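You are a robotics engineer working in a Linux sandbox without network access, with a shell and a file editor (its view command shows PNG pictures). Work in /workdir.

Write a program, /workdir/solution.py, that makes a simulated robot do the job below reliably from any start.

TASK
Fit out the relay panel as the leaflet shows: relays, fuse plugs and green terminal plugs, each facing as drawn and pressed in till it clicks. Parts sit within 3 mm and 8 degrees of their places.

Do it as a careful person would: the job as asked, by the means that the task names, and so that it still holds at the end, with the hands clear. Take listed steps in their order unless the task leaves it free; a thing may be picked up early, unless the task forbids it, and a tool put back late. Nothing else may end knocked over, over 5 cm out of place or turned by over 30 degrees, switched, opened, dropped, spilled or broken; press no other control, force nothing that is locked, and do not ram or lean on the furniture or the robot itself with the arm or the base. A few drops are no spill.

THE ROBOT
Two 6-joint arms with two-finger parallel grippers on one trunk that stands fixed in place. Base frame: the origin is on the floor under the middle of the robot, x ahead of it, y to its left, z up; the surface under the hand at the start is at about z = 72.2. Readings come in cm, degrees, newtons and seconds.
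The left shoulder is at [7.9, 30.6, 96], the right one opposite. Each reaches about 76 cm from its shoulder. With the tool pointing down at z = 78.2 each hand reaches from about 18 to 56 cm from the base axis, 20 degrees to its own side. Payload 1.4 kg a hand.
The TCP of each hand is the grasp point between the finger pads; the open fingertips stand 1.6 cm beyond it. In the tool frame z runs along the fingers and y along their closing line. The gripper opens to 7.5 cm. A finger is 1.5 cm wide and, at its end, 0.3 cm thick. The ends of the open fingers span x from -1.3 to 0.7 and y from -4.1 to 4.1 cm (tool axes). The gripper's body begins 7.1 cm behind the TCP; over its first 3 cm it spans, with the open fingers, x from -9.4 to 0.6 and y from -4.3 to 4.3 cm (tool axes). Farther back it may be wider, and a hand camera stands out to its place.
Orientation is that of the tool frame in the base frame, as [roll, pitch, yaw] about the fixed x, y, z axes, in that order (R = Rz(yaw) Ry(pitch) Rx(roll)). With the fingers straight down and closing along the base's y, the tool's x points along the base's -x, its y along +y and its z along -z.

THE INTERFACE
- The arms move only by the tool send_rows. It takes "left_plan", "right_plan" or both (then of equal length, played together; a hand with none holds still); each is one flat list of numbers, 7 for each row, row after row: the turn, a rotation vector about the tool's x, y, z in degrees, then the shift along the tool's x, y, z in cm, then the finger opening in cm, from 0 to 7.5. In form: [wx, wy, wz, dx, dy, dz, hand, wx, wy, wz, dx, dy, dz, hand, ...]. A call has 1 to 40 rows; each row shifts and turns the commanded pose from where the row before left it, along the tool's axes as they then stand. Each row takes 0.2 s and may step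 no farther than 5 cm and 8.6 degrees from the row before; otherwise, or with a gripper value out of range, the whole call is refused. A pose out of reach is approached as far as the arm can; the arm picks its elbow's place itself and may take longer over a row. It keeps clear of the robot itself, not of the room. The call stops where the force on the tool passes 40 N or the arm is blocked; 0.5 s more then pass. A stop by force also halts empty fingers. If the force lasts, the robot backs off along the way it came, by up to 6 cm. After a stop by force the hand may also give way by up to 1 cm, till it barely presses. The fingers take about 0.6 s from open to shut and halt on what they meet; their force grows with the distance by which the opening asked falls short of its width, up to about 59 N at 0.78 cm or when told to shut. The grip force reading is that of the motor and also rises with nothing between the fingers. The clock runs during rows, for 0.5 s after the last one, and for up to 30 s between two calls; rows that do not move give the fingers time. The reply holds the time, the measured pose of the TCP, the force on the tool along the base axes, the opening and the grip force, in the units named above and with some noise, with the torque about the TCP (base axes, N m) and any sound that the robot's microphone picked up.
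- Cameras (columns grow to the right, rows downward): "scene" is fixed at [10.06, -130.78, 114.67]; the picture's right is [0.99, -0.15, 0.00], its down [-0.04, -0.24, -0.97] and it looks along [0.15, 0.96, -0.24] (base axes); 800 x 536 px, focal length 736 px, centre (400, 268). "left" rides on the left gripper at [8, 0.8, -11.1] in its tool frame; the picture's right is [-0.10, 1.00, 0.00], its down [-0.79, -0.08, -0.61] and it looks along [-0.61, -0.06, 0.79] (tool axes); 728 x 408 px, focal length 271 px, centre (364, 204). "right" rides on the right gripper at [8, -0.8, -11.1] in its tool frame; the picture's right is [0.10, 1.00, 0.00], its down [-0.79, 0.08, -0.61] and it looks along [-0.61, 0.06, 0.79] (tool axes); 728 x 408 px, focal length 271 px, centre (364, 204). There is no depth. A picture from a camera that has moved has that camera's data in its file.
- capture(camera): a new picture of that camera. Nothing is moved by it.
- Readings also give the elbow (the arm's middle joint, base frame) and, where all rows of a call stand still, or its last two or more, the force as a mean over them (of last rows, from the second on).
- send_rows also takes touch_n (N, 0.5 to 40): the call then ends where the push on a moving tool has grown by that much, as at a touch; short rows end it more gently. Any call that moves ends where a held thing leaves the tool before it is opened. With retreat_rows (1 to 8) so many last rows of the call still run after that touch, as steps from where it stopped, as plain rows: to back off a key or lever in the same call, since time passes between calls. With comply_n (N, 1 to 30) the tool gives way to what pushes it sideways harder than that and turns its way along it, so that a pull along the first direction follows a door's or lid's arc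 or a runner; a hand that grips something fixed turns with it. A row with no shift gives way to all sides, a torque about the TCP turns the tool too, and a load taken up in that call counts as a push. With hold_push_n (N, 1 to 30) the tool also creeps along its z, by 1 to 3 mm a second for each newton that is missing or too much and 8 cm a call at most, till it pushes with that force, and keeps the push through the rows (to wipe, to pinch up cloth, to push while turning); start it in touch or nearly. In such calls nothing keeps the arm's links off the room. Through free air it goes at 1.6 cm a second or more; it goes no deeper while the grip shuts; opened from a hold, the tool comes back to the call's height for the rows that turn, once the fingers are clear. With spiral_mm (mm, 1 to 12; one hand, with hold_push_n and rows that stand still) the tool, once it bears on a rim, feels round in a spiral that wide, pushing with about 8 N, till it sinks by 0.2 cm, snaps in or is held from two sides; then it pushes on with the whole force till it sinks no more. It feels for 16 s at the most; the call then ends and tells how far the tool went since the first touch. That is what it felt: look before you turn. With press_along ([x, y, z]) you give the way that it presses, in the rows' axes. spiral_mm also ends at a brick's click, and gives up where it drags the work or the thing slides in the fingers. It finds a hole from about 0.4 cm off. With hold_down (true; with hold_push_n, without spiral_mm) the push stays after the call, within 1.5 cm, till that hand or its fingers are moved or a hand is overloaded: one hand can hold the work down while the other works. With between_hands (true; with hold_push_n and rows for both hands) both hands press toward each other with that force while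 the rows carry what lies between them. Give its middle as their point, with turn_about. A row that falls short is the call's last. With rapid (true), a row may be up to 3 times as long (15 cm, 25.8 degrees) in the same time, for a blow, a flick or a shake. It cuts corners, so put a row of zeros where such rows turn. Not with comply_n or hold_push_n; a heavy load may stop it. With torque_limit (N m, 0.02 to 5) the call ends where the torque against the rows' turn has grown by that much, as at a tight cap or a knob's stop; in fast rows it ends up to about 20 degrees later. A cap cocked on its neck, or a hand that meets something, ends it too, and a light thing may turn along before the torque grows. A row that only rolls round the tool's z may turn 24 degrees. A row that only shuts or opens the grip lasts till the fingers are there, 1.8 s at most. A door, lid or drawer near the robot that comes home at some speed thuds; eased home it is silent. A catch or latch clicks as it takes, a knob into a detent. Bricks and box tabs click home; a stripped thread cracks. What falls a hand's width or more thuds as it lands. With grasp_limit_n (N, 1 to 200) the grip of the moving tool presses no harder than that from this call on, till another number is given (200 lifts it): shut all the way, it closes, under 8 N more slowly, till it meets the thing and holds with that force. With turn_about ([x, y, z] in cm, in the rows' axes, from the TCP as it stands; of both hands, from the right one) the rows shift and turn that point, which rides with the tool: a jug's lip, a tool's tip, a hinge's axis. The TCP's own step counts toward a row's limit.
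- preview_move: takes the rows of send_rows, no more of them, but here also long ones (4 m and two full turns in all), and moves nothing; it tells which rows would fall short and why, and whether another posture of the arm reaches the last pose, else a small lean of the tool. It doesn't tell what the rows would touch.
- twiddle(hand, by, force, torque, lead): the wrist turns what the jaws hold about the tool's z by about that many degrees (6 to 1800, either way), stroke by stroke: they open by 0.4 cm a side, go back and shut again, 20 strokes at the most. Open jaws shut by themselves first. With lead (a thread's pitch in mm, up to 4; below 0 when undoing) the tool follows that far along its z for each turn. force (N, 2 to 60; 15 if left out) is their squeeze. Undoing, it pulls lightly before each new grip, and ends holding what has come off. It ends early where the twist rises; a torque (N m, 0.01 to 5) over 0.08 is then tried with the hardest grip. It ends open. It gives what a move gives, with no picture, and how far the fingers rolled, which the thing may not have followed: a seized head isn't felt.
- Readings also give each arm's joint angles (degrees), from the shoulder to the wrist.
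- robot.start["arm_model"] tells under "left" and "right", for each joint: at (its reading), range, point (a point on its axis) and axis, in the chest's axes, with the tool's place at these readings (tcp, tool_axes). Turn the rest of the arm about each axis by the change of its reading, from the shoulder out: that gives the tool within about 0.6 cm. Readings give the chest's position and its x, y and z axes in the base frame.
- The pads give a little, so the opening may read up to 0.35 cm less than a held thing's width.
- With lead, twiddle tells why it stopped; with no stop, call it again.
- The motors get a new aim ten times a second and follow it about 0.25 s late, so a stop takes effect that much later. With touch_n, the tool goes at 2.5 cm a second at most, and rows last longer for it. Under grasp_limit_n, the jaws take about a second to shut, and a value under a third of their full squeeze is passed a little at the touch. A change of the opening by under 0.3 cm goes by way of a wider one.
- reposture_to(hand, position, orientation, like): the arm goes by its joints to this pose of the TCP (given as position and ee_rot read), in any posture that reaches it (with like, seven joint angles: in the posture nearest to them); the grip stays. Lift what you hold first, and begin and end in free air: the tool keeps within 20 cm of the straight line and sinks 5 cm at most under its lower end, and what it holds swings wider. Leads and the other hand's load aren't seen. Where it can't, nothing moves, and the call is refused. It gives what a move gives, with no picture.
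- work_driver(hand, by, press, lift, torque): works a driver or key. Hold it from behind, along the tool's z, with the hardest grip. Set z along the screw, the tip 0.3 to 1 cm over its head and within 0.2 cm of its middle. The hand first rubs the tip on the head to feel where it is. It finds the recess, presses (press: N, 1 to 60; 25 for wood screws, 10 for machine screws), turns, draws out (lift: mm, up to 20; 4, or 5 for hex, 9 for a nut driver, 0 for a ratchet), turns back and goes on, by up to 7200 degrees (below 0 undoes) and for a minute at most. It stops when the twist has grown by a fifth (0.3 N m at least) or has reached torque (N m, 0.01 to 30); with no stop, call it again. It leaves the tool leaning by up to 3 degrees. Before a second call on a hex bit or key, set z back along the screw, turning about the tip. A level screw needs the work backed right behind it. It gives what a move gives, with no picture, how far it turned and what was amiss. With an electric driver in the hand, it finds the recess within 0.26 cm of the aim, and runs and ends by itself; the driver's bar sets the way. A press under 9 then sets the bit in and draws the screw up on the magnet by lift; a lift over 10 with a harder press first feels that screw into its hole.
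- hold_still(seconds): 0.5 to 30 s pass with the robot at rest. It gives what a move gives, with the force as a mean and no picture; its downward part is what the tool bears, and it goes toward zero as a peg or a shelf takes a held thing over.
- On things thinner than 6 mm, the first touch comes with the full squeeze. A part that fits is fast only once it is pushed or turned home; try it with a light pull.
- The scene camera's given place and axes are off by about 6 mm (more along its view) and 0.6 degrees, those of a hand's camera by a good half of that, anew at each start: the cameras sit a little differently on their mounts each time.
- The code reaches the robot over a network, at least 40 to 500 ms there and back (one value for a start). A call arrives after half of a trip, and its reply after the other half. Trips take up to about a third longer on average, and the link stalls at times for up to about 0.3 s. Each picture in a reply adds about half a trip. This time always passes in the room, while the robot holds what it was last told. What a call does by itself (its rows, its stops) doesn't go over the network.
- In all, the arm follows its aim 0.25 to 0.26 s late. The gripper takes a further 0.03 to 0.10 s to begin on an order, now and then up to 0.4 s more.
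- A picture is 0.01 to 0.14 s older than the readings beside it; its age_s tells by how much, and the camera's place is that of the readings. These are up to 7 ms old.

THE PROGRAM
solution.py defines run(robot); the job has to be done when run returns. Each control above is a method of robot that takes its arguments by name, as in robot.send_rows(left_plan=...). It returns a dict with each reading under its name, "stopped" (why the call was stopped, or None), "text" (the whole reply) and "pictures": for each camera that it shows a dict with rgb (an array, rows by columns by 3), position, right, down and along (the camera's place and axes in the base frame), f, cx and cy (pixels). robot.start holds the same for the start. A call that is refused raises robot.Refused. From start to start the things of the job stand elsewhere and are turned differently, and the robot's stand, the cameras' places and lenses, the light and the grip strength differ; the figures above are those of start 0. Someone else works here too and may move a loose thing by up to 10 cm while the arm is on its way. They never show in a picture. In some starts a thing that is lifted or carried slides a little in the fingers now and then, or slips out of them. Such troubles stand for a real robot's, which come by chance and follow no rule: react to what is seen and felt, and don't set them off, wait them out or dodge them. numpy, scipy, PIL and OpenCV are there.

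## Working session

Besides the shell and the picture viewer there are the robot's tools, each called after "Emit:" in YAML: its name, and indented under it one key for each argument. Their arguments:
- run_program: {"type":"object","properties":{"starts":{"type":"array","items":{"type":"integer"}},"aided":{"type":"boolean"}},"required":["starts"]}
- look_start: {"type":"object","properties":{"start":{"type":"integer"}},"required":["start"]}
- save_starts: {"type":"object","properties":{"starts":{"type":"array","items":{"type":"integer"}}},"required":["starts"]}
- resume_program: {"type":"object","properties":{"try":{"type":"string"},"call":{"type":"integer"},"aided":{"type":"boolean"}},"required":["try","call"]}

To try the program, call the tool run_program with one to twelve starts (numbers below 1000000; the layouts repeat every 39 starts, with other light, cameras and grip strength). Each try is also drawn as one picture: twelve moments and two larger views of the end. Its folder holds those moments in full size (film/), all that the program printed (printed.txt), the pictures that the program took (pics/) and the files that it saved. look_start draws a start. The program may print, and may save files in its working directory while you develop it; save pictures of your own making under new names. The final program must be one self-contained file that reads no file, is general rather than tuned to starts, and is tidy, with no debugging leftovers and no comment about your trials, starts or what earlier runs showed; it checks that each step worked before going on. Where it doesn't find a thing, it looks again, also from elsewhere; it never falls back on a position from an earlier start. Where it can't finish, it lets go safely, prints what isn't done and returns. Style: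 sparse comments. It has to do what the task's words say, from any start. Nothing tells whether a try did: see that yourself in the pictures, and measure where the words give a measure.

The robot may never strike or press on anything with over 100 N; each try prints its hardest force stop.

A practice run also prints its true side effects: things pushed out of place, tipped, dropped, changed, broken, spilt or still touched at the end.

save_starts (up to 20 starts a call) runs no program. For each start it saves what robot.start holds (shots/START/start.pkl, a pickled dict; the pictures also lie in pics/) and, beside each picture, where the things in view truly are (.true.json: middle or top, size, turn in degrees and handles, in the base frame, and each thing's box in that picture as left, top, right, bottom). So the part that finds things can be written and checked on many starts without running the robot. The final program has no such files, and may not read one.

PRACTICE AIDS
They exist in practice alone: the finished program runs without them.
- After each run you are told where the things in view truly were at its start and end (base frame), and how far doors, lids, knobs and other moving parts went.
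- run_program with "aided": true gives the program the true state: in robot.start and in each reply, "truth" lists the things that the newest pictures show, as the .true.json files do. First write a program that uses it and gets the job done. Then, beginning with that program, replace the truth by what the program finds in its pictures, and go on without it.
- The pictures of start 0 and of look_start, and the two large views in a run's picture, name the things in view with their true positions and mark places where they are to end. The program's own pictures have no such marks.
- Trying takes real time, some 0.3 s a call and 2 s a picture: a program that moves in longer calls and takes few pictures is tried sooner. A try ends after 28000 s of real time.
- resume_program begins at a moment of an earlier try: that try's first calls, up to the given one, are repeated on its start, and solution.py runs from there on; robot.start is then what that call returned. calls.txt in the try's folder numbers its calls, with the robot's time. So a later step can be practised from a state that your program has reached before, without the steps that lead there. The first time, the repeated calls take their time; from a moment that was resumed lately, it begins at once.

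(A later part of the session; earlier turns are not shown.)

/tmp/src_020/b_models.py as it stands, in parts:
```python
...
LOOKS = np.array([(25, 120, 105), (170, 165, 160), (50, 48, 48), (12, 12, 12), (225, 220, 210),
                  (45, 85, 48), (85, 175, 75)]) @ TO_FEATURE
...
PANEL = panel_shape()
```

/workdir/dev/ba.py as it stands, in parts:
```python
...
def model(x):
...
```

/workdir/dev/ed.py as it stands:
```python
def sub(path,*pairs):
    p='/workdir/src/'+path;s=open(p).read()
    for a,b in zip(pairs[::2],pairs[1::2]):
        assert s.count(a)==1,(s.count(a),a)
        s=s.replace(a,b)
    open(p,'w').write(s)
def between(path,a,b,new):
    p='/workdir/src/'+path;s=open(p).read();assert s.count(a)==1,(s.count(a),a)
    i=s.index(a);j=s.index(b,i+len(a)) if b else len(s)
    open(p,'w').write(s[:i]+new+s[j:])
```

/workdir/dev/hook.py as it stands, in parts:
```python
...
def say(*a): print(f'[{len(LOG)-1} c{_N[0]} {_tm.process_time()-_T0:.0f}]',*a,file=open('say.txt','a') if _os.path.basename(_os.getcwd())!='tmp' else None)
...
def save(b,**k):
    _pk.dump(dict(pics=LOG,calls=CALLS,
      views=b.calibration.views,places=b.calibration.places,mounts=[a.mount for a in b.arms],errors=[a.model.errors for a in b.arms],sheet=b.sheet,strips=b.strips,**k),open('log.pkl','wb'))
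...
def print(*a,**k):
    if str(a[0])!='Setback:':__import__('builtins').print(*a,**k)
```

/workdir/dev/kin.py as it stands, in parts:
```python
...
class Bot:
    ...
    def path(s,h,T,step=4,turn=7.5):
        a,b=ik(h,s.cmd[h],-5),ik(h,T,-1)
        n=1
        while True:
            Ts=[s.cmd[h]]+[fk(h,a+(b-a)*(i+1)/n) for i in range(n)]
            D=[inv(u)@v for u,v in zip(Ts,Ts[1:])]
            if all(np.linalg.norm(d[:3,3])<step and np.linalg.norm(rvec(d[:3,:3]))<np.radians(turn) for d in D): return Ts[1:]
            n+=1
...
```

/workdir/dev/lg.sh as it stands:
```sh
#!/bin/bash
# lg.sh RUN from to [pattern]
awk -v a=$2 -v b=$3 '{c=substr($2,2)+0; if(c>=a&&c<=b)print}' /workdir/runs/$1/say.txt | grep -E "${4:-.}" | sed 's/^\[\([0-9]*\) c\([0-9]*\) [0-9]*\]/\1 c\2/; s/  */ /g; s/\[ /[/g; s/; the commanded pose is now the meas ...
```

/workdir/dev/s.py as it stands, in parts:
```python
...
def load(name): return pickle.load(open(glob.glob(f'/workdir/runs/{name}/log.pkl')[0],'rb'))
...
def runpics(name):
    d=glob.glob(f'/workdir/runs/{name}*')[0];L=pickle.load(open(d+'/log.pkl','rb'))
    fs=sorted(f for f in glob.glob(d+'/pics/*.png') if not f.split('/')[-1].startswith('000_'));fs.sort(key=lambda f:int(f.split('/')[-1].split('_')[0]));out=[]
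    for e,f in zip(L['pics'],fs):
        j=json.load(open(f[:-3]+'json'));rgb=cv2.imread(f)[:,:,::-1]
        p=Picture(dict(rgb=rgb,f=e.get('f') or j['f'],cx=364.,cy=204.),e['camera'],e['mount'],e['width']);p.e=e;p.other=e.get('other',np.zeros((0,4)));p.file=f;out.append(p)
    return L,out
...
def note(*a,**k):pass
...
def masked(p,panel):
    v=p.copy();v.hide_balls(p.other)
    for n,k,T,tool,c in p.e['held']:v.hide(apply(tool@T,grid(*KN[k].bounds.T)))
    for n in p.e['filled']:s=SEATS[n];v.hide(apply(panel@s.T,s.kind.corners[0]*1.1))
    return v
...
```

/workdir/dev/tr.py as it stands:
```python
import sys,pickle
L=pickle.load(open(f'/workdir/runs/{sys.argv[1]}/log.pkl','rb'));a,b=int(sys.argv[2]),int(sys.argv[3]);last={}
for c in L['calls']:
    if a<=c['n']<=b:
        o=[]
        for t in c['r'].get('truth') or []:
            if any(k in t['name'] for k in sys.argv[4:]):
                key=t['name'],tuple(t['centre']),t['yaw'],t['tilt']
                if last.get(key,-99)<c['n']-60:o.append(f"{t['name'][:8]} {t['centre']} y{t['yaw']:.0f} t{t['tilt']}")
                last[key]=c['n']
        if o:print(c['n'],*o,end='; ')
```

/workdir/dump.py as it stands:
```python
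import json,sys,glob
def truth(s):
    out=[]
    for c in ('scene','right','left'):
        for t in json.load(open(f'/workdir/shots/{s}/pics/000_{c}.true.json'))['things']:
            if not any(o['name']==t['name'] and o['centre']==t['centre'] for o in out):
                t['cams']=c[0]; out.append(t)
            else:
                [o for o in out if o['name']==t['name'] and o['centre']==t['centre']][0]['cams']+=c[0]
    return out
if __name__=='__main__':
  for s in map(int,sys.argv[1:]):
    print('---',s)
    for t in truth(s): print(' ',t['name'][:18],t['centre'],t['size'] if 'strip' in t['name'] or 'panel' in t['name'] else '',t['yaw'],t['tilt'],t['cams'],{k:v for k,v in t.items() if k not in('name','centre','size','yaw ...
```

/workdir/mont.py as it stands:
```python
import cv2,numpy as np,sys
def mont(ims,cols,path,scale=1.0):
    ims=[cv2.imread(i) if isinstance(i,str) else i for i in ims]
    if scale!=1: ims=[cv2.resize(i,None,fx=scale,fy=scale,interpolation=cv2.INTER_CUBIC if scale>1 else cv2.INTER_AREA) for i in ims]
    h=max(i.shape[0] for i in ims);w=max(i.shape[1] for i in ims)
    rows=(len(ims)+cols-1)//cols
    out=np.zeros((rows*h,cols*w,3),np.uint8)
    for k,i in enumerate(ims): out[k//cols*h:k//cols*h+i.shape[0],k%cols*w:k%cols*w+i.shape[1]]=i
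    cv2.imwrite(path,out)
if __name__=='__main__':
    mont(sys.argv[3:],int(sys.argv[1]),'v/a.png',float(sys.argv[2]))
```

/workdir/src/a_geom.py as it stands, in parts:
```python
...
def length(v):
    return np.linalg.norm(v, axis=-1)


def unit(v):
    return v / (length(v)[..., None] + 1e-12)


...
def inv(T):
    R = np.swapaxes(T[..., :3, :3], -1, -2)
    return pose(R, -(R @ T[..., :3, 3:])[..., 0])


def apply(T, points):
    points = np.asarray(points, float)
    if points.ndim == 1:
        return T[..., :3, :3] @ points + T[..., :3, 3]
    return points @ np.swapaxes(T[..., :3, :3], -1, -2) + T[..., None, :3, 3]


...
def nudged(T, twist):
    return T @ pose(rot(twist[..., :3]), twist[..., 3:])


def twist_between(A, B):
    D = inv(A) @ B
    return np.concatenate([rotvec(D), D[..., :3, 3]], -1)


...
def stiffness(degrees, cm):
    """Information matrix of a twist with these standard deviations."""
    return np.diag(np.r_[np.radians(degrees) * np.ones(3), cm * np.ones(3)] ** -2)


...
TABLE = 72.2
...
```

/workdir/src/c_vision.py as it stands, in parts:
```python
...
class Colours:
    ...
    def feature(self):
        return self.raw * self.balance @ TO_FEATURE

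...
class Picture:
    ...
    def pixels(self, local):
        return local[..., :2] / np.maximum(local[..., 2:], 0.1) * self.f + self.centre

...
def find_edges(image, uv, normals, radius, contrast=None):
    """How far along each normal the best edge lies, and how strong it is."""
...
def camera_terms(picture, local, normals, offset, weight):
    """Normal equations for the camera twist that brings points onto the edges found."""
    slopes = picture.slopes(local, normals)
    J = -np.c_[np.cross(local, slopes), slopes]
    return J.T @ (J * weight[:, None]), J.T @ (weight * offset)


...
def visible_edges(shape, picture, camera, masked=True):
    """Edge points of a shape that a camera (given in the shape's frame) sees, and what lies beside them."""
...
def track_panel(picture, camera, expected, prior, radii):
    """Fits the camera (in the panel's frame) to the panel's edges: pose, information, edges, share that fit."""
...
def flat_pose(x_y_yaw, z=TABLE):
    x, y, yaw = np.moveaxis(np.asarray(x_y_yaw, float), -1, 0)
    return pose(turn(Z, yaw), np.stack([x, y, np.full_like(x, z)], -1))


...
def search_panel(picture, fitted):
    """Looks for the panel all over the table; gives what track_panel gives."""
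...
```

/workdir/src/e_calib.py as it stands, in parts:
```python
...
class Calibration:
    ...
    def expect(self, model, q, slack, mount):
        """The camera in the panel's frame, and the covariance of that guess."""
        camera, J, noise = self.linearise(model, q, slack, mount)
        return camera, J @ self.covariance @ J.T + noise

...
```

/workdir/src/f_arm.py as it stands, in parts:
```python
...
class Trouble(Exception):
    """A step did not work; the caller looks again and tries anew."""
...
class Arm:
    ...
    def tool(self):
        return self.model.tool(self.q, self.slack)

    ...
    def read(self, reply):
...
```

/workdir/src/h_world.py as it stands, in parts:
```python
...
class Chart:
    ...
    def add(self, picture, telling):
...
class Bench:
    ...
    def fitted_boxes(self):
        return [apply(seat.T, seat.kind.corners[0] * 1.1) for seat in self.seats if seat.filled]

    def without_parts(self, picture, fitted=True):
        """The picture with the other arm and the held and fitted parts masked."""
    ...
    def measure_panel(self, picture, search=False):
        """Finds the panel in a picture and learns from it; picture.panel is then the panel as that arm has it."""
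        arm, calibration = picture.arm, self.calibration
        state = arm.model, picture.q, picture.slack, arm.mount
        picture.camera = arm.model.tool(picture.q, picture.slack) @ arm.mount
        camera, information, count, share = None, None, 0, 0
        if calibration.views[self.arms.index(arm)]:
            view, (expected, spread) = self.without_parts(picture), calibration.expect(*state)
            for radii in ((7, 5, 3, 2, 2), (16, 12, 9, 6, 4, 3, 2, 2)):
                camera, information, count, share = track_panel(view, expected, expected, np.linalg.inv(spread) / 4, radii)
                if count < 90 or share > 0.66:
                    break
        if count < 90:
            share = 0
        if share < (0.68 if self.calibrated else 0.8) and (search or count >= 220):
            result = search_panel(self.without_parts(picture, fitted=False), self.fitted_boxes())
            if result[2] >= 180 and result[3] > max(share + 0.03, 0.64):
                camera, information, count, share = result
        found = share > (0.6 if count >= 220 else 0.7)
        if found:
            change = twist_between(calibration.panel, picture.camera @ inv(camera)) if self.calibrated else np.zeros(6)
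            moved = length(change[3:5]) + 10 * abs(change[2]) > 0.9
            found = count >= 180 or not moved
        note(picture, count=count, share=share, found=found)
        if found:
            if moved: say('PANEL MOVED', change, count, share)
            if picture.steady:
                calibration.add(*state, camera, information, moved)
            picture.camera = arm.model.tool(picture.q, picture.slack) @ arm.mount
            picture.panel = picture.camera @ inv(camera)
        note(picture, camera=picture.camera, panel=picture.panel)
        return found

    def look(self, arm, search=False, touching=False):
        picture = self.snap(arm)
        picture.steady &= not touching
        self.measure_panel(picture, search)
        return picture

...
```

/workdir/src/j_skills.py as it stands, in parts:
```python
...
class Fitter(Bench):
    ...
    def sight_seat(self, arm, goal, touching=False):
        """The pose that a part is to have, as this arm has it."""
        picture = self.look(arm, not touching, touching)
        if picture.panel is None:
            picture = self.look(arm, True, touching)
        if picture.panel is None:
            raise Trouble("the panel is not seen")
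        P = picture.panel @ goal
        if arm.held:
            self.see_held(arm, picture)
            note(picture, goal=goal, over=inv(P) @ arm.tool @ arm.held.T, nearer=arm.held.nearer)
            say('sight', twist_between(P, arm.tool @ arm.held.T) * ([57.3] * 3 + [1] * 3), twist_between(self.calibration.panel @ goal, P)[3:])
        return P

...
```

View /workdir/v/a.png

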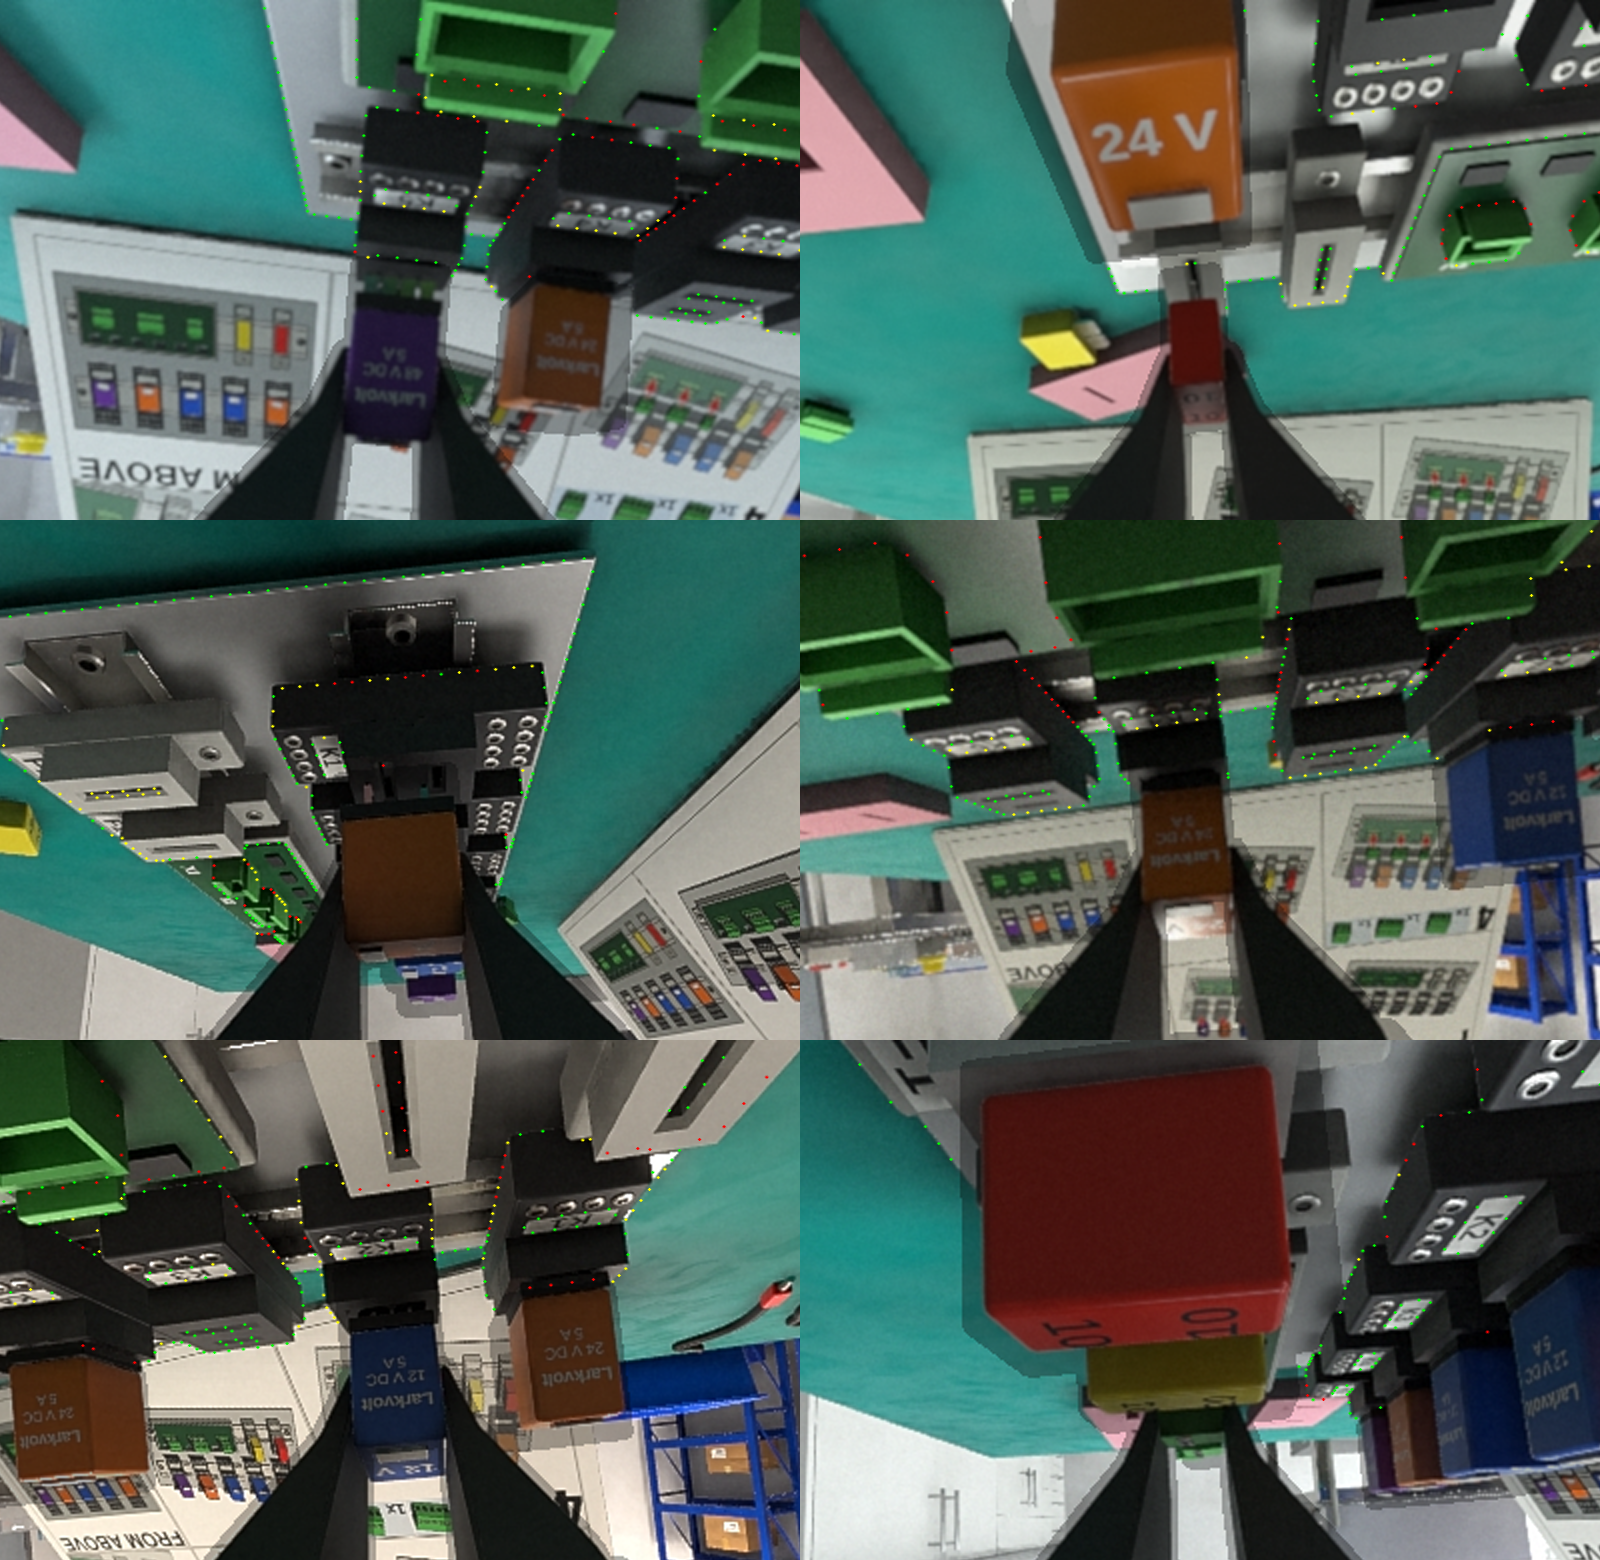

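```bash
cd /workdir && export OPENBLAS_NUM_THREADS=1 && cat src/e_calib.py | sed -n 60,118p; cat > /tmp/a.py <<'E'
exec(open('/workdir/dev/s.py').read())
def track2(picture, camera, expected, prior, radii):
    for radius in radii:
        points, normals, beside, _ = visible_edges(PANEL, picture, camera)
        keep = (beside[0] == beside[1]) & (beside[1] != beside[2]) & (beside[2] == beside[3])
        if keep.sum() < 40:
            return camera, np.zeros((6, 6)), 0, 0.0
        local, normals = apply(inv(camera), points[keep]), normals[keep]
        contrast = unit(LOOKS[beside[2, keep]] - LOOKS[beside[1, keep]])
        offset, strength = find_edges(picture.feature(), picture.pixels(local), normals, radius, contrast)
        trust=np.minimum(local[:,2]/11,1)**2
        H, g = camera_terms(picture, local, normals, offset, trust*strength / (1 + (3 * offset / radius) ** 2))
        camera = nudged(camera, np.linalg.solve(H + prior, g - prior @ twist_between(expected, camera)))
    return camera, H, len(offset), np.average((strength > 0.1) & (np.abs(offset) < 0.7/trust**.5),weights=trust)
rng=np.random.default_rng(0);out=[]
for run in sorted(glob.glob('runs/02[47]_*'))[int(sys.argv[1])::2]:
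    L,P=runpics(run[5:])
    idx=[i for i,p in enumerate(P) if p.e['held'] and p.e['held'][0][0]==p.e['h'] and i>30 and p.camera[2,3]<TABLE+24 and ('goal' in p.e or p.e.get('count',0)>40 and not p.e['found'])]
    hard=[i for i in idx if P[i].e['share']<.7]
    for i in list(rng.permutation(idx)[:6])+list(rng.permutation(hard)[:8]):
        p=P[i];j=max(k for k in range(i+1) if P[k].e['panel'] is not None and P[k].e['h']==p.e['h'])
        if i-j>2: continue
        pan=P[j].e['panel']
        for trial in range(4):
            pn=pan if trial==0 else pan@flat_pose((*(unit(rng.normal(size=2))*rng.uniform(1,3 if trial==1 else 8)),rng.uniform(-1,1)*(5 if trial<3 else 20)),0)
            exp=inv(pn)@p.camera;v=masked(p,pn);row=[trial]
            for f in (track_panel,track2):
                cam,H,n,sh=f(v,exp,exp,stiffness(.02,.4),(7,5,3,2,2))
                row+=[n,sh,length(twist_between(pan,p.camera@inv(cam))[3:]),length(twist_between(pn,p.camera@inv(cam))[3:])]
            out.append(row)
np.save(f'/tmp/o{sys.argv[1]}.npy',out)
E
python3 /tmp/a.py 0 & python3 /tmp/a.py 1; wait; python3 - <<'E'
import numpy as np
np.set_printoptions(precision=2,suppress=True)
o=np.vstack([np.load(f'/tmp/o{i}.npy') for i in (0,1)])
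for k in (1,5):
    t=o[(o[:,0]==0)&(o[:,k]>0)];f=o[(o[:,0]>0)&(o[:,k+2]>.7)&(o[:,k]>0)]
    print(len(t),np.percentile(t[:,k+1],[0,2,5,10,25,50]),len(f),np.percentile(f[:,k+1],[50,90,95,99,100]))
    print(f[np.argsort(-f[:,k+1])[:5]][:,k:k+4].tolist().__repr__()[:0],f[np.argsort(-f[:,k+1])[:5]][:,k:k+4])
E
```

```text
    @property
    def panel(self):
        return flat_pose(self.places[-1])

    def linearise(self, model, q, slack, mount, stand=-1):
        camera, panel = model.tool(q, slack) @ mount, flat_pose(self.places[stand])
        by_arm, noise = model.sensitivity(q, slack, mount)
        R, swing = camera[..., :3, :3], np.cross(Z, (camera - panel)[..., :3, 3])
        by_place = np.zeros(q.shape[:-1] + (6, 3))
        by_place[..., 3:, 0], by_place[..., 3:, 1] = -R[..., 0, :], -R[..., 1, :]
        by_place[..., 2] = -np.radians(np.concatenate([R[..., 2, :], (swing[..., None, :] @ R)[..., 0, :]], -1))
        blocks = [by_arm * (other is model) for other in self.models]
        blocks += [by_place * chosen[stand, None, None] for chosen in np.eye(len(self.places))]
        return inv(panel) @ camera, np.concatenate(blocks, -1), noise

    def expect(self, model, q, slack, mount):
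        """The camera in the panel's frame, and the covariance of that guess."""
        camera, J, noise = self.linearise(model, q, slack, mount)
        return camera, J @ self.covariance @ J.T + noise

    def add(self, model, q, slack, mount, camera, information, moved):
        if moved or not len(self.places):
            T = model.tool(q, slack) @ mount @ inv(camera)
            self.places = np.vstack([self.places, np.r_[T[:2, 3], np.degrees(np.arctan2(T[1, 0], T[0, 0]))]])
        spread = np.linalg.inv(information + stiffness(20, 20))
        self.views[self.models.index(model)].append([q, slack, mount, camera, spread, len(self.places) - 1])
        for _ in range(5 if min(map(len, self.views)) < 6 else 2):
            self.improve()

    def forget_oldest(self, model):
        del self.views[self.models.index(model)][0]
        for _ in range(5):
            self.improve()

    def misses(self):
        """For each arm's views: how the camera depends on the unknowns, its miss, and the weight of that."""
        for model, views in zip(self.models, self.views):
            if views:
                q, slack, mounts, seen, spread, stands = map(np.array, zip(*views))
                camera, J, noise = self.linearise(model, q, slack, mounts[-1], stands)
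                yield J, twist_between(camera, seen), np.linalg.inv(noise + spread)

    def discord(self):
        return max(np.einsum("ni,nij,nj->n", miss, W, miss).max() for _, miss, W in self.misses())

    def improve(self):
        H = np.diag(np.r_[np.tile(ArmModel.SPREAD, 2), np.full(self.places.size, 1000.0)] ** -2)
        g = -H @ np.r_[self.models[0].errors, self.models[1].errors, np.zeros(self.places.size)]
        for J, miss, W in self.misses():
            if len(J) > 3:
                W = W / np.sqrt(1 + np.einsum("ni,nij,nj->n", miss, W, miss) / 12)[:, None, None]
            weighted = (W @ J).reshape(-1, len(g))
            H += J.reshape(-1, len(g)).T @ weighted
            g += miss.ravel() @ weighted
        self.covariance = np.linalg.inv(H)
        *by_arm, by_place = np.split(self.covariance @ g, len(ArmModel.SPREAD) * np.array([1, 2]))
        for model, step in zip(self.models, by_arm):
            model.errors += step
        self.places += by_place.reshape(-1, 3)Traceback (most recent call last):
  File "/tmp/a.py", line 19, in <module>
    hard=[i for i in idx if P[i].e['share']<.7]
                            ~~~~~~^^^^^^^^^
KeyError: 'share'
Traceback (most recent call last):
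  File "<stdin>", line 3, in <module>
FileNotFoundError: [Errno 2] No such file or directory: '/tmp/o0.npy'
```

```bash
cd /workdir && export OPENBLAS_NUM_THREADS=1 && sed -i "s/P\[i\].e\['share'\]<.7/P[i].e.get('share',1)<.7/" /tmp/a.py && (python3 /tmp/a.py 0 & python3 /tmp/a.py 1; wait); cat > /tmp/b.py <<'E'
import numpy as np
np.set_printoptions(precision=2,suppress=True)
o=np.vstack([np.load(f'/tmp/o{i}.npy') for i in (0,1)])
for k in (1,5):
    t=o[(o[:,0]==0)&(o[:,k]>0)];f=o[(o[:,0]>0)&(o[:,k+2]>.7)&(o[:,k]>0)]
    print(len(t),np.percentile(t[:,k+1],[0,2,5,10,25,50]),len(f),np.percentile(f[:,k+1],[50,90,95,99,100]))
    print(f[np.argsort(-f[:,k+1])[:7]][:,k:k+4])
E
python3 /tmp/b.py
```

```text
143 [0.37 0.51 0.57 0.6  0.65 0.7 ] 417 [0.09 0.17 0.21 0.37 0.7 ]
[[ 47.     0.7    2.56   0.32]
 [244.     0.45   1.64   0.14]
 [211.     0.4    1.02   0.47]
 [231.     0.37   1.7    0.2 ]
 [ 43.     0.37   2.81   0.71]
 [109.     0.33   2.69   0.51]
 [246.     0.31   1.4    0.38]]
143 [0.33 0.53 0.58 0.6  0.66 0.74] 417 [0.1  0.17 0.21 0.36 0.7 ]
[[ 47.     0.7    2.56   0.32]
 [244.     0.45   1.64   0.14]
 [211.     0.4    1.02   0.47]
 [231.     0.37   1.7    0.2 ]
 [ 43.     0.37   2.81   0.71]
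 [109.     0.33   2.68   0.5 ]
 [246.     0.31   1.4    0.38]]
```

```bash
cd /workdir && python3 - <<'E'
import sys;sys.path[:0]=['/workdir/dev']
from ed import *
between('h_world.py','''        camera, information, count, share = None, None, 0, 0
''','''    def look(self''','''        camera, information, count, share = None, None, 0, 0
        if calibration.views[self.arms.index(arm)]:
            view, (expected, spread) = self.without_parts(picture), calibration.expect(*state)
            for radii in ((7, 5, 3, 2, 2), (16, 12, 9, 6, 4, 3, 2, 2)):
                result = track_panel(view, expected, expected, np.linalg.inv(spread) / 4, radii)
                if result[2] >= 60 and (result[3] > share + 0.03 or not count):
                    camera, information, count, share = result
                if count < 90 or share > 0.66:
                    break
        picture.telling = count > 0
        if share < (0.68 if self.calibrated else 0.8) and (search or count >= 220):
            result = search_panel(self.without_parts(picture, fitted=False), self.fitted_boxes())
            if result[2] >= 180 and result[3] > max(share + (0.12 if self.calibrated else 0.03), 0.64):
                camera, information, count, share = result
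        note(picture, count=count, share=share, found=False)
        if share < 0.48:
            return False
        change = twist_between(calibration.panel, picture.camera @ inv(camera)) if self.calibrated else np.zeros(6)
        moved = length(change[3:5]) + 10 * abs(change[2]) > 0.9
        sure = count >= (180 if moved else 90) and share > (0.6 if count >= 220 else 0.7)
        if not sure and (moved or not self.calibrated):
            return False
        if moved: say('PANEL MOVED', change, count, share)
        if sure and picture.steady:
            calibration.add(*state, camera, information, moved)
        picture.camera = arm.model.tool(picture.q, picture.slack) @ arm.mount
        picture.panel = picture.camera @ inv(camera)
        note(picture, camera=picture.camera, panel=picture.panel, found=True)
        return True

''')
sub('j_skills.py','''        if picture.panel is None:
            picture = self.look(arm, True, touching)
        if picture.panel is None:
            raise Trouble("the panel is not seen")
        P = picture.panel @ goal
''','''        if picture.panel is None and picture.telling:
            raise Trouble("the panel is not seen")
        P = (self.calibration.panel if picture.panel is None else picture.panel) @ goal
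''')
E
sed -n '/def measure_panel/,/def viewpoint/p' src/h_world.py | tail -12; dev/lg.sh 027_start69 0 2000 'SEATED|TROUB'; 
```

```text
        picture.camera = arm.model.tool(picture.q, picture.slack) @ arm.mount
        picture.panel = picture.camera @ inv(camera)
        note(picture, camera=picture.camera, panel=picture.panel, found=True)
        return True

    def look(self, arm, search=False, touching=False):
        picture = self.snap(arm)
        picture.steady &= not touching
        self.measure_panel(picture, search)
        return picture

    def viewpoint(self, arm, target, distance, preference, margin=2.0, lean=12):
34 c86 SEATED K1
41 c110 SEATED K4
61 c160 SEATED K2
76 c213 SEATED K5
84 c243 SEATED K3
97 c288 SEATED F1
115 c369 SEATED F2?
128 c412 SEATED X1
145 c472 SEATED X2
156 c513 SEATED X3
```

```bash
cd /workdir && W=150 dev/lg.sh 027_start69 289 372; python3 dev/tr.py 027_start69 300 372 yellow | cut -c1-120 | tail -20
```

```text
98 c292 examine yellow [('fuse ', 2, 2.2), ('fuse ', 2, 2.2)] snug 0.93 [68.62 -11.83 72.87]
99 c294 examine yellow [('fuse ', 2, 4.6), ('fuse ', 2, 5.1)] snug 0.90 [68.71 -11.5 72.89]
100 c296 examine yellow [('fuse ', 2, 7.2), ('fuse ', 2, 8.1)] snug 0.90 [68.59 -11.47 72.96]
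100 c296 pick right 9.522841229956525 [0. 1. -0.] [0.65 -0. 0.76] 5.202097403628276
101 c298 review yellow snug 0.92 [0.04 -0. -0.06]
101 c302 reached [0.04 0.12 0.01] [0.42 0.47 0.73]
101 c303 shut 2.87 2.9000000000014503 fuse plug
102 c305 held yellow 0.94 [-0.23 0.08 0.19] [0.15 -0.01 0.06] 2.87
102 c305 next [1000. 2.5 6.3]
102 c305 ck hand over
102 c305 meet [29.51 4.52 82.3 ] [1. 0. 0.] [0. -0.21 -0.98]
103 c307 held yellow 0.92 [-0.05 0.06 0.05] [0.01 0.01 -0.01] 2.87
104 c310 offered yellow snug 0.79 [-0.07 -0.25 0.1 ]
105 c312 offered yellow snug 0.82 [-0.09 -0.31 -0.02]
106 c313 taker seen [-0.6 0.35] 0.648497
106 c315 reached [0.03 0.22 -0.06] [0. 0. 0.]
106 c316 taken 1.23 1.2000000000047726
107 c321 held yellow 0.77 [-0.35 0.32 0.35] [0.12 -0.05 -0.5 ] 1.19
107 c321 next [0.4 1000. 18.7]
108 c323 held yellow 0.73 [-0.07 -0.03 0.16] [-0. 0. -0.01] 1.19
108 c323 sight [0.88 -0.44 0.11 0.16 0.2 5.24] [-0.1 0.06 -0.03]
108 c324 ck plug in F2
109 c325 held yellow 0.73 [0.07 -0.03 0.12] [-0. -0. -0.01] 1.19
109 c325 sight [0.99 -0.29 0.08 0.25 0.48 1.68] [-0. 0.02 -0.01]
110 c327 held yellow 0.63 [-0. -0.03 0.13] [-0. 0.01 -0. ] 1.19
110 c327 sight [0.32 -0.08 0.35 0.38 -0.15 0.02] [-0.17 0.09 -0.04]
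110 c327 touch [0.07 0.38 -0.68] 
110 c328 press 14 [-2.1 0.8 5.6] [51.56 12.06 75.13]
110 c329 press 19 [0.3 0.3 7.6] [51.55 12.08 75.13]
111 c331 held yellow 0.64 [-0.01 -0.03 0.11] [0. 0. -0.] 1.19
111 c331 sight [0.18 -0.22 -0.11 0.37 -0.15 -0.01] [-0.07 0.03 0. ]
111 c334 tamp
112 c341 press 14 [1. -0.4 10.9] [51.34 11.86 79.1 ]
112 c342 press 18 [0. 0.4 11. ] [51.37 11.79 79.09]
112 c344 tamp
113 c352 press 14 [2.5 -1.1 8.3] [51.49 11.85 78.35]
113 c353 press 22 [0.6 -0.1 9.2] [51.48 11.84 78.32]
113 c355 tamp
114 c363 press 14 [4.3 -0.5 7.7] [51.69 12.44 78.34]
114 c364 press 26 [5.8 -1.4 -4.3] [50.39 13.41 73.79]
114 c366 tamp
115 c369 SEATED F2?
115 c369 ck pick
300 yellow f [68.1, -10.8, 72.8] y176 t90; 303 yellow f [68.1, -10.7, 72.9] y26 t90; 304 yellow f [68.2, -10.6, 76.3] y2
```

```bash
cd /workdir && export OPENBLAS_NUM_THREADS=1; python3 dev/tr.py 027_start69 320 372 yellow | tr ';' '\n' | cut -c1-60; python3 dev/tr.py 027_start69 280 292 red | tr ';' '\n' | tail -1; cat dev/fits.py; python3 dev/fits.py 027_start69 107-114
```

```text
320 yellow f [29.2, 5.8, 82.1] y145 t102
 322 yellow f [50.0, 12.6, 82.9] y90 t180
 324 yellow f [49.7, 12.7, 79.3] y91 t180
 326 yellow f [50.4, 12.8, 77.6] y91 t180
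 339 yellow f [50.4, 12.7, 77.6] y91 t180
 348 yellow f [50.4, 12.5, 77.6] y91 t178
 349 yellow f [50.4, 12.6, 77.6] y91 t180
 351 yellow f [50.4, 12.5, 77.6] y90 t180
 352 yellow f [50.4, 12.4, 77.6] y90 t180
 355 yellow f [50.4, 12.4, 77.6] y91 t180
 359 yellow f [50.4, 12.4, 77.6] y90 t179
 361 yellow f [50.4, 12.3, 77.6] y90 t180
 362 yellow f [50.4, 12.3, 77.6] y90 t178
 363 yellow f [50.4, 12.2, 77.6] y90 t179
 364 yellow f [50.4, 10.0, 75.4] y90 t141
 
 import sys;sys.path[:0]=['/workdir/dev']
from s import *
L,P=runpics(sys.argv[1]);ims=[]
for a in sys.argv[2:]:
    r=list(map(int,a.split('-')))
    for i in range(r[0],min(r[-1]+1,len(P))):
        p=P[i]
        if 'fit' in p.e: ims.append(crop(p,KN[p.e['fit'][0]],p.e['fit'][1],2.5,48,f"{i} {p.e.get('tag','')}"))
        elif p.e['held']: h=p.e['held'][0];ims.append(crop(p,KN[h[1]],h[3]@h[2],2.5,48,f'{i}'))
mont(ims,6,'/workdir/v/a.png')
```

View /workdir/v/a.png

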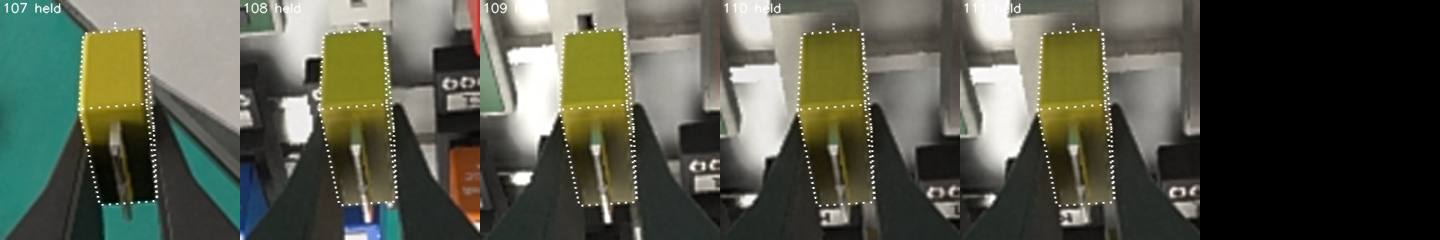

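```bash
cd /workdir && export OPENBLAS_NUM_THREADS=1; cat src/d_parts.py; python3 dev/fits.py 027_start69 98-105
```

```text
# ---------------------------------------------------------------- seeing the parts

# Turns that leave a part upright, on its front, on either side, on its back and on its head.
RESTS = np.array([np.eye(3), turn(X, 90), turn(Y, 90), turn(Y, -90), turn(X, -90), turn(X, 180)])


class Guess:
    def __init__(self, kind, T, cost=0.0):
        self.kind, self.T, self.cost = kind, T, cost
        self.cover = self.snug = 0.0

    @property
    def centre(self):
        return apply(self.T, self.kind.centre)

    @property
    def corners(self):
        return apply(self.T, self.kind.corners.reshape(-1, 3))

    def same_as(self, other):
        return self.kind is other.kind and length(self.centre - other.centre) < 1.2 and min(
            angle_between(self.T @ flip, other.T) for flip in symmetries(self.kind)) < 25


def cost_of(guess):
    return guess.cost


def rest_of(T):
    return int((RESTS[:, 2] @ T[2, :3]).argmax())


def symmetries(kind):
    return pose(turn(Z, [0, 180] if kind is FUSE else [0]))


def resting(kind, R, place):
    """Poses with these turns that stand on the table, the body's middle over a place."""
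    origin = np.asarray(place, float) - R @ kind.centre
    origin[..., 2] = TABLE - (R[..., 2, :] @ kind.corners.reshape(-1, 3).T).min(-1)
    return pose(R, origin)


def spot_parts(picture, colour):
    """Rough places of blobs that could be a part of this colour."""
    relay = KINDS[colour][0] is RELAY
    mask = ((picture.share(colour) > 0.5) & (picture.clear > 0)).astype(np.uint8)
    mask = cv2.morphologyEx(cv2.morphologyEx(mask, cv2.MORPH_OPEN, np.ones((3, 3))), cv2.MORPH_CLOSE, np.ones((3, 3)))
    count, labels, stats, middles = cv2.connectedComponentsWithStats(mask)
    places = []
    for k in range(1, count):
        left, top, width, height, area = stats[k]
        place = picture.on_level(middles[k] + 0.5, TABLE + (2.6 if relay else 0.8))
        local = apply(inv(picture.camera), place)
        size = area * local[2] ** 3 / length(local) / picture.f ** 2
        if area < 25 or length(local) > 60 or not (2.5 if relay else 1.5) < size < 32:
            continue
        window = np.s_[max(top - 6, 0):top + height + 6, max(left - 6, 0):left + width + 6]
        blob = (labels[window] == k).astype(np.uint8)
        ring = cv2.dilate(blob, np.ones((11, 11))) > cv2.dilate(blob, np.ones((5, 5)))
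        if (picture.share("mat")[window] + picture.share("pink")[window])[ring].mean() > 0.3:
            places.append(place)
    return places


def window_round(picture, place, reach):
    local = apply(inv(picture.camera), place)
    half = int(reach * picture.f * length(local) / max(local[2], 5) ** 2)
    left, top = (picture.pixels(local) - half).astype(int)
    return np.stack(np.meshgrid(left + np.arange(2 * half), top + np.arange(2 * half)), -1) + 0.5


def match_outlines(picture, colour, guesses, place, reach=1.5, facing=False):
    """Slides each guess, level or facing the camera, to where its outline covers the colour best."""
    window = window_round(picture, place, 3 + reach)
    share = sample(np.where(picture.clear, picture.share(colour), 0.4), window, 0.4)
    share = np.maximum(share, 0.5 * sample(picture.share("light"), window) * (guesses[0].kind is RELAY))
    scale = min(1.0, 100 / len(window))
    votes = cv2.resize((2 * share - 1).astype(np.float32), None, fx=scale, fy=scale, interpolation=cv2.INTER_AREA)
    found, cm = [], apply(inv(picture.camera), place)[2] / picture.f / scale
    for guess in guesses:
        kind = guess.kind
        corners = picture.project(apply(guess.T, kind.corners[kind.materials[:-1] == BODY])) * scale
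        low = corners.min((0, 1))
        size = np.minimum(corners.max((0, 1)) - low + 2, len(votes)).astype(int)
        stencil = np.zeros(size[::-1] * 3, np.uint8)
        for outline in corners:
            cv2.fillConvexPoly(stencil, cv2.convexHull(((outline - low) * 3).astype(np.int32)), 1)
        stencil = cv2.resize(stencil.astype(np.float32), tuple(map(int, size)), interpolation=cv2.INTER_AREA)
        covers = cv2.matchTemplate(votes, stencil, cv2.TM_CCORR)
        u, v = [np.arange(n) - start for n, start in zip(covers.shape[::-1], low - window[0, 0] * scale)]
        _, best, _, corner = cv2.minMaxLoc(covers - 0.3 * np.add.outer(v * v, u * u) / reach ** 2)
        middle = picture.project(guess.centre) + (corner - low) / scale + window[0, 0] - 0.5
        eye = picture.camera[:3, 3]
        across = picture.camera[:3, 2] if facing else Z
        centre = eye + picture.rays(middle) * ((guess.centre - eye) @ across) / (picture.rays(middle) @ across)
        found.append(Guess(kind, shifted(guess.T, centre - guess.centre), guess.cost))
        found[-1].cover = best * cm ** 2
    return found


def best_covers(guesses, most):
    return distinct(sorted(guesses, key=lambda guess: -guess.cover), most)


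def plain_edges(kind, picture, camera):
    """Edge points (part's frame), their normals, and on which side of an outline the body lies (0 for other edges)."""
    points, normals, beside, faces = visible_edges(kind, picture, camera)
    body = beside == BODY
    outline = (body[0] == body[1]) & (body[1] != body[2]) & (body[2] == body[3])
    outline &= np.isin(beside[1:3], (BODY, MAT, WHITE, BLACK)).all(0)
    crease = body.all(0) & (faces[0] == faces[1]) & (faces[1] != faces[2]) & (faces[2] == faces[3])
    blade = np.isin(beside, (METAL, MAT)).all(0) & (beside[0] != beside[3]) & (beside[1] != beside[2])
    keep = outline | crease | (blade & (kind is FUSE))
    return points[keep], normals[keep], (outline * np.where(body[2], 1, -1))[keep]


def part_edges(kind, T, picture, colour, radius):
    """What plain_edges gives, and how far off and how surely each edge point was found."""
    camera = inv(T) @ picture.camera
    points, normals, inward = plain_edges(kind, picture, camera)
    keep = (inward != 0) | (radius <= 2.5)
    points, normals, inward = points[keep], normals[keep], inward[keep]
    if not keep.any():
        return points, normals, inward, np.zeros(0), np.zeros(0)
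    uv = picture.project(points, camera)
    if radius > 2.5:
        offset, strength = find_edges(picture.share(colour), uv, normals, radius, 60.0 * inward[:, None])
    else:
        offset, strength = np.where(inward, *[find_edges(picture.feature(), uv, normals, r) for r in (radius, 3)])
    return points, normals, inward, offset, strength / (1 + (offset * np.where(inward, 2.5 / radius, 0.4)) ** 2)


def edge_strength(picture, uv, normals):
    a, b = sample(picture.feature(), uv + 1.2 * normals), sample(picture.feature(), uv - 1.2 * normals)
    return np.tanh(length(a - b) / (10 + 0.08 * (a[..., 0] + b[..., 0])))


def agreement(kind, T, picture, colour, shifts=np.zeros((1, 3))):
    """For each shift of a part: how well its edges meet the picture's, and its outline that of its colour."""
    points, normals, inward = plain_edges(kind, picture, inv(T) @ picture.camera)
    uv, share = picture.project(apply(T, points) + shifts[:, None]), picture.share(colour)
    bounded = (sample(share, uv + 2 * normals) - sample(share, uv - 2 * normals)) @ inward
    return edge_strength(picture, uv, normals).sum(1) / (len(points) + 5), bounded / (np.abs(inward).sum() + 5)


def edge_terms(kind, T, picture, colour, radius, play):
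    """Normal equations for a part's turn and shift; its outline may look swollen, and displaced by some pixels of play."""
    points, normals, inward, offset, sure = part_edges(kind, T, picture, colour, radius)
    slopes = picture.slopes(apply(inv(picture.camera) @ T, points), normals) @ picture.camera[:3, :3].T
    J = np.c_[np.cross((points - kind.centre) @ T[:3, :3].T, slopes), slopes, offset, inward, normals]
    H = J.T * (sure * np.where(inward, 1, 0.08)) @ J + np.diag([0] * 7 + [16, play ** -2, play ** -2])
    return H[:6, :7] - H[:6, 7:] @ np.linalg.solve(H[7:, 7:], H[7:, :7])


def refine_part(guess, pictures, colour, prior, radii=(5, 3, 2.5, 2, 1.5), start=None):
    """Fits a part to its edges, placed as in the last picture. The prior is in the axes that the cameras are given in."""
    kind, T = guess.kind, guess.T if start is None else start
    for radius in radii:
        terms = sum(edge_terms(kind, T, p, colour, radius, 0.01 if p is pictures[-1] else 1.5) for p in pictures)
        centre = apply(T, kind.centre)
        change = np.r_[rotvec(T[:3, :3] @ guess.T[:3, :3].T), centre - guess.centre]
        step = np.linalg.solve(prior + terms[:, :6], terms[:, 6] - prior @ change)
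        R = rot(step[:3]) @ T[:3, :3]
        T = pose(R, centre + step[3:] - R @ kind.centre)
    return T


def misfit(kind, T, picture, colour):
    """The area in cm² in and around a part where the picture disagrees with it."""
    centre = apply(T, kind.centre)
    uv, scale = window_round(picture, centre, 3.4), picture.f / apply(inv(picture.camera), centre)[2]
    clear = sample(picture.clear, uv) > 0
    own, light, ground = [sample(picture.share(name), uv) for name in (colour, "light", "mat")]
    if colour == "red":
        light = np.maximum(light, sample(picture.share("pink"), uv))
    elif colour != "purple":
        ground = ground + sample(picture.share("pink"), uv)
    camera = inv(T) @ picture.camera
    corners = picture.project(grid(*kind.bounds.T), camera)
    near = ((uv > corners.min(0)) & (uv < corners.max(0))).all(-1)
    material, face = np.zeros((2,) + near.shape, np.uint8)
    boxes, _, face[near] = kind.cast(camera[:3, 3], picture.rays(uv[near], camera))
    material[near] = kind.materials[boxes]
    plain = cv2.morphologyEx(material * (face + 16), cv2.MORPH_GRADIENT, np.ones((5, 5))) == 0
    busy = sample(picture.share("busy"), uv)
    around = cv2.distanceTransform((material == MAT).astype(np.uint8), cv2.DIST_L2, 3) < 0.6 * scale
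    costs = {MAT: own * around, BODY: (1 - own) * (1 - 0.7 * light) + busy * plain, WHITE: 2 * own + ground - light,
             PRINT: ground + 0.3 - 0.6 * busy, BLACK: 0.7 * own + 0.3 * ground, METAL: 1.2 * (own + ground) - 0.4,
             SCREW: 0.9 - 1.4 * busy, HOLE: 0.9 - 1.4 * busy}
    cost = np.select([material == m for m in costs], list(costs.values()))
    return cost[clear].sum() / scale ** 2


def distinct(guesses, most):
    kept = []
    for guess in guesses:
        if len(kept) < most and not any(guess.same_as(other) for other in kept):
            kept.append(guess)
    return kept


ON_TABLE = stiffness([0.5, 0.5, 30], np.array([2, 2, 0.12]))
SLID = stiffness([0.7, 1, 0.7], np.array([0.4, 0.05, 0.4]))
SWUNG = stiffness([0.7, 8, 0.7], np.array([0.4, 0.05, 0.4]))
FIRM = stiffness(0.3, np.array([0.05, 0.03, 0.05]))
ADRIFT = stiffness(25, 1.5)
# How unlikely each way of resting is.
RARITY = {RELAY: (0, 1, 1, 1, 1, 2), FUSE: (1, 0.5, 0, None, None, 0.5),
          **dict.fromkeys(PLUGS.values(), (0.3, 0, 0.25, 0.25, 0.15, 0.3))}


def rank_guesses(guesses, picture, colour):
    """Fits each guess at its height and tilt and adds to its cost; the best come first."""
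    for guess in guesses:
        guess.T = refine_part(guess, [picture], colour, ON_TABLE)
        guess.snug = snugness(guess.kind, guess.T, picture, colour)
        guess.cost += misfit(guess.kind, guess.T, picture, colour) + 3 * (1 - guess.snug)
    return distinct(sorted(guesses, key=cost_of), len(guesses))


def review(guesses, picture, colour):
    return rank_guesses(match_outlines(picture, colour, guesses, guesses[0].centre, 1.2), picture, colour)


def resting_guesses(picture, colour, kinds, place, on_strip):
    """Likely ways in which a part of this colour may be resting near a place."""
    guesses = []
    for kind in kinds:
        for rest, rarity in enumerate(RARITY[kind]):
            if rarity is not None:
                poses = resting(kind, turn(Z, np.arange(0, 360, 15)) @ RESTS[rest], place)
                options = [Guess(kind, T, rarity) for T in shifted(poses, Z * on_strip * (1.4 if rest else 0.65))]
                guesses += best_covers(match_outlines(picture, colour, options, place), 3 if colour == "green" else 4)
    return [Guess(g.kind, g.T, RARITY[g.kind][rest_of(g.T)]) for g in rank_guesses(guesses, picture, colour)[:8]]


def crossing(pictures, points):
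    """Where the lines of sight to these points meet."""
    eyes = np.array([picture.camera[:3, 3] for picture in pictures])
    sights = unit(np.array(points) - eyes)
    across = 1.002 * np.eye(3) - sights[:, None] * sights[:, :, None]
    return np.linalg.solve(across.sum(0), np.einsum("nij,nj->i", across, points))


def leaning_guesses(pictures, colour, kinds, place):
    """Likely poses of a part at any height and tilt, from several sides."""
    def placed(kind, turns, place):
        options = [Guess(kind, pose(R, place - R @ kind.centre)) for R in turns]
        for option, views in zip(options, zip(*[match_outlines(p, colour, options, place, facing=True) for p in pictures])):
            option.T = shifted(option.T, crossing(pictures, [view.centre for view in views]) - place)
            option.cover = sum(view.cover for view in views)
        return options

    def fitted(guesses, radii):
        for guess in guesses:
            guess.T = refine_part(guess, pictures, colour, ADRIFT, radii)
        return guesses

    turns = Rotation.from_quat(np.random.default_rng(0).normal(size=(500, 4))).as_matrix()
    guesses = []
    for kind in kinds:
        place = best_covers(placed(kind, turns[:20], place), 1)[0].centre
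        options = fitted(best_covers(placed(kind, turns, place), 16), (5, 4, 3, 2.5, 2))
        for rough in review(options, pictures[-1], colour)[:2]:
            twins = placed(kind, rough.T[:3, :3] @ Rotation.create_group("O").as_matrix(), rough.centre)
            options += fitted(best_covers(twins, 8), (5, 4, 3, 2.5, 2))
        guesses += fitted(review(options, pictures[-1], colour)[:6], (3, 2.5, 2, 1.5))
    return [Guess(guess.kind, guess.T, 1.2) for guess in guesses if guess.corners[:, 2].min() > TABLE - 0.5]


def snugness(kind, T, picture, colour):
    """How closely a part's edges lie on edges of the picture, from 0 to 1."""
    weight = part_edges(kind, T, picture, colour, 2)[4]
    return np.minimum(1.5 * weight, 1).sum() / (len(weight) + 5)


def fit_in_hand(guess, picture, colour, fresh):
    """Finds a part that may have slid or swung between the pads; all is given in the tool's frame."""
    kind, sight = guess.kind, unit((guess.centre - picture.camera[:3, 3]) * (1, 0, 1))
    shifts = grid(np.linspace(-1.1, 1.1, 37), np.linspace(-1.25, 1.25, 11)) @ (np.cross(Y, sight), sight)

    def best_shift(degrees):
        R = turn(Y, degrees)
        T = pose(R, guess.centre - R @ guess.centre) @ guess.T
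        edges, bounded = agreement(kind, T, picture, colour, shifts)
        scores = edges + 0.5 * bounded - 0.05 * length(shifts) - 0.003 * abs(degrees)
        return Guess(kind, shifted(T, shifts[scores.argmax()]), -scores.max())

    def fit(prior, start, cost):
        T = refine_part(guess, [picture], colour, prior, (2.5, 2, 1.5, 1.5), start.T)
        cost += 0.05 * length(apply(T, kind.centre) - guess.centre) + (angle_between(T, guess.T) / 70) ** 2
        return Guess(kind, T, cost - snugness(kind, T, picture, colour) - 0.5 * agreement(kind, T, picture, colour)[1][0])

    swung = sorted(map(best_shift, np.arange(-30, 31, 5)), key=cost_of)[:3]
    fits = [fit(FIRM, guess, 0.08 * fresh), fit(SLID, guess, 0.06), fit(SLID, best_shift(0), 0.06)]
    return min(fits + [fit(SWUNG, start, 0.14) for start in swung], key=cost_of).T


def finger_agreement(picture, tool, width, shifts):
    """For each shift of the other hand: how well the outline of its nearer finger meets the picture's edges."""
    rim = FINGER_RIM[1:-2]
    corners = np.vstack([rim, rim[4:] * (1, 0, 1), rim[:3] + 0.2 * Y]) + Y * width / 2
    corners = corners * (1, np.sign(apply(inv(tool), picture.camera[:3, 3])[1]), 1)
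    hull = corners[cv2.convexHull(picture.project(apply(tool, corners)).astype(np.float32), returnPoints=False)[:, 0]]
    scores = []
    for a, b in zip(hull, np.roll(hull, -1, 0)):
        if max(a[2], b[2]) > -2:
            line = apply(tool, a + unit(b - a) * np.arange(0.05, length(b - a), 0.1)[:, None])
            normal = normals_of(np.diff(picture.project(apply(tool, [a, b])), axis=0))
            uv = picture.project(line + shifts[:, None])
            tint = length(sample(picture.feature(), uv - 2.5 * normal)[..., 1:])
            scores.append(edge_strength(picture, uv, normal) * ramp((9 - tint) / 8) * sample(picture.clear, uv))
    return np.hstack(scores).mean(1)
```

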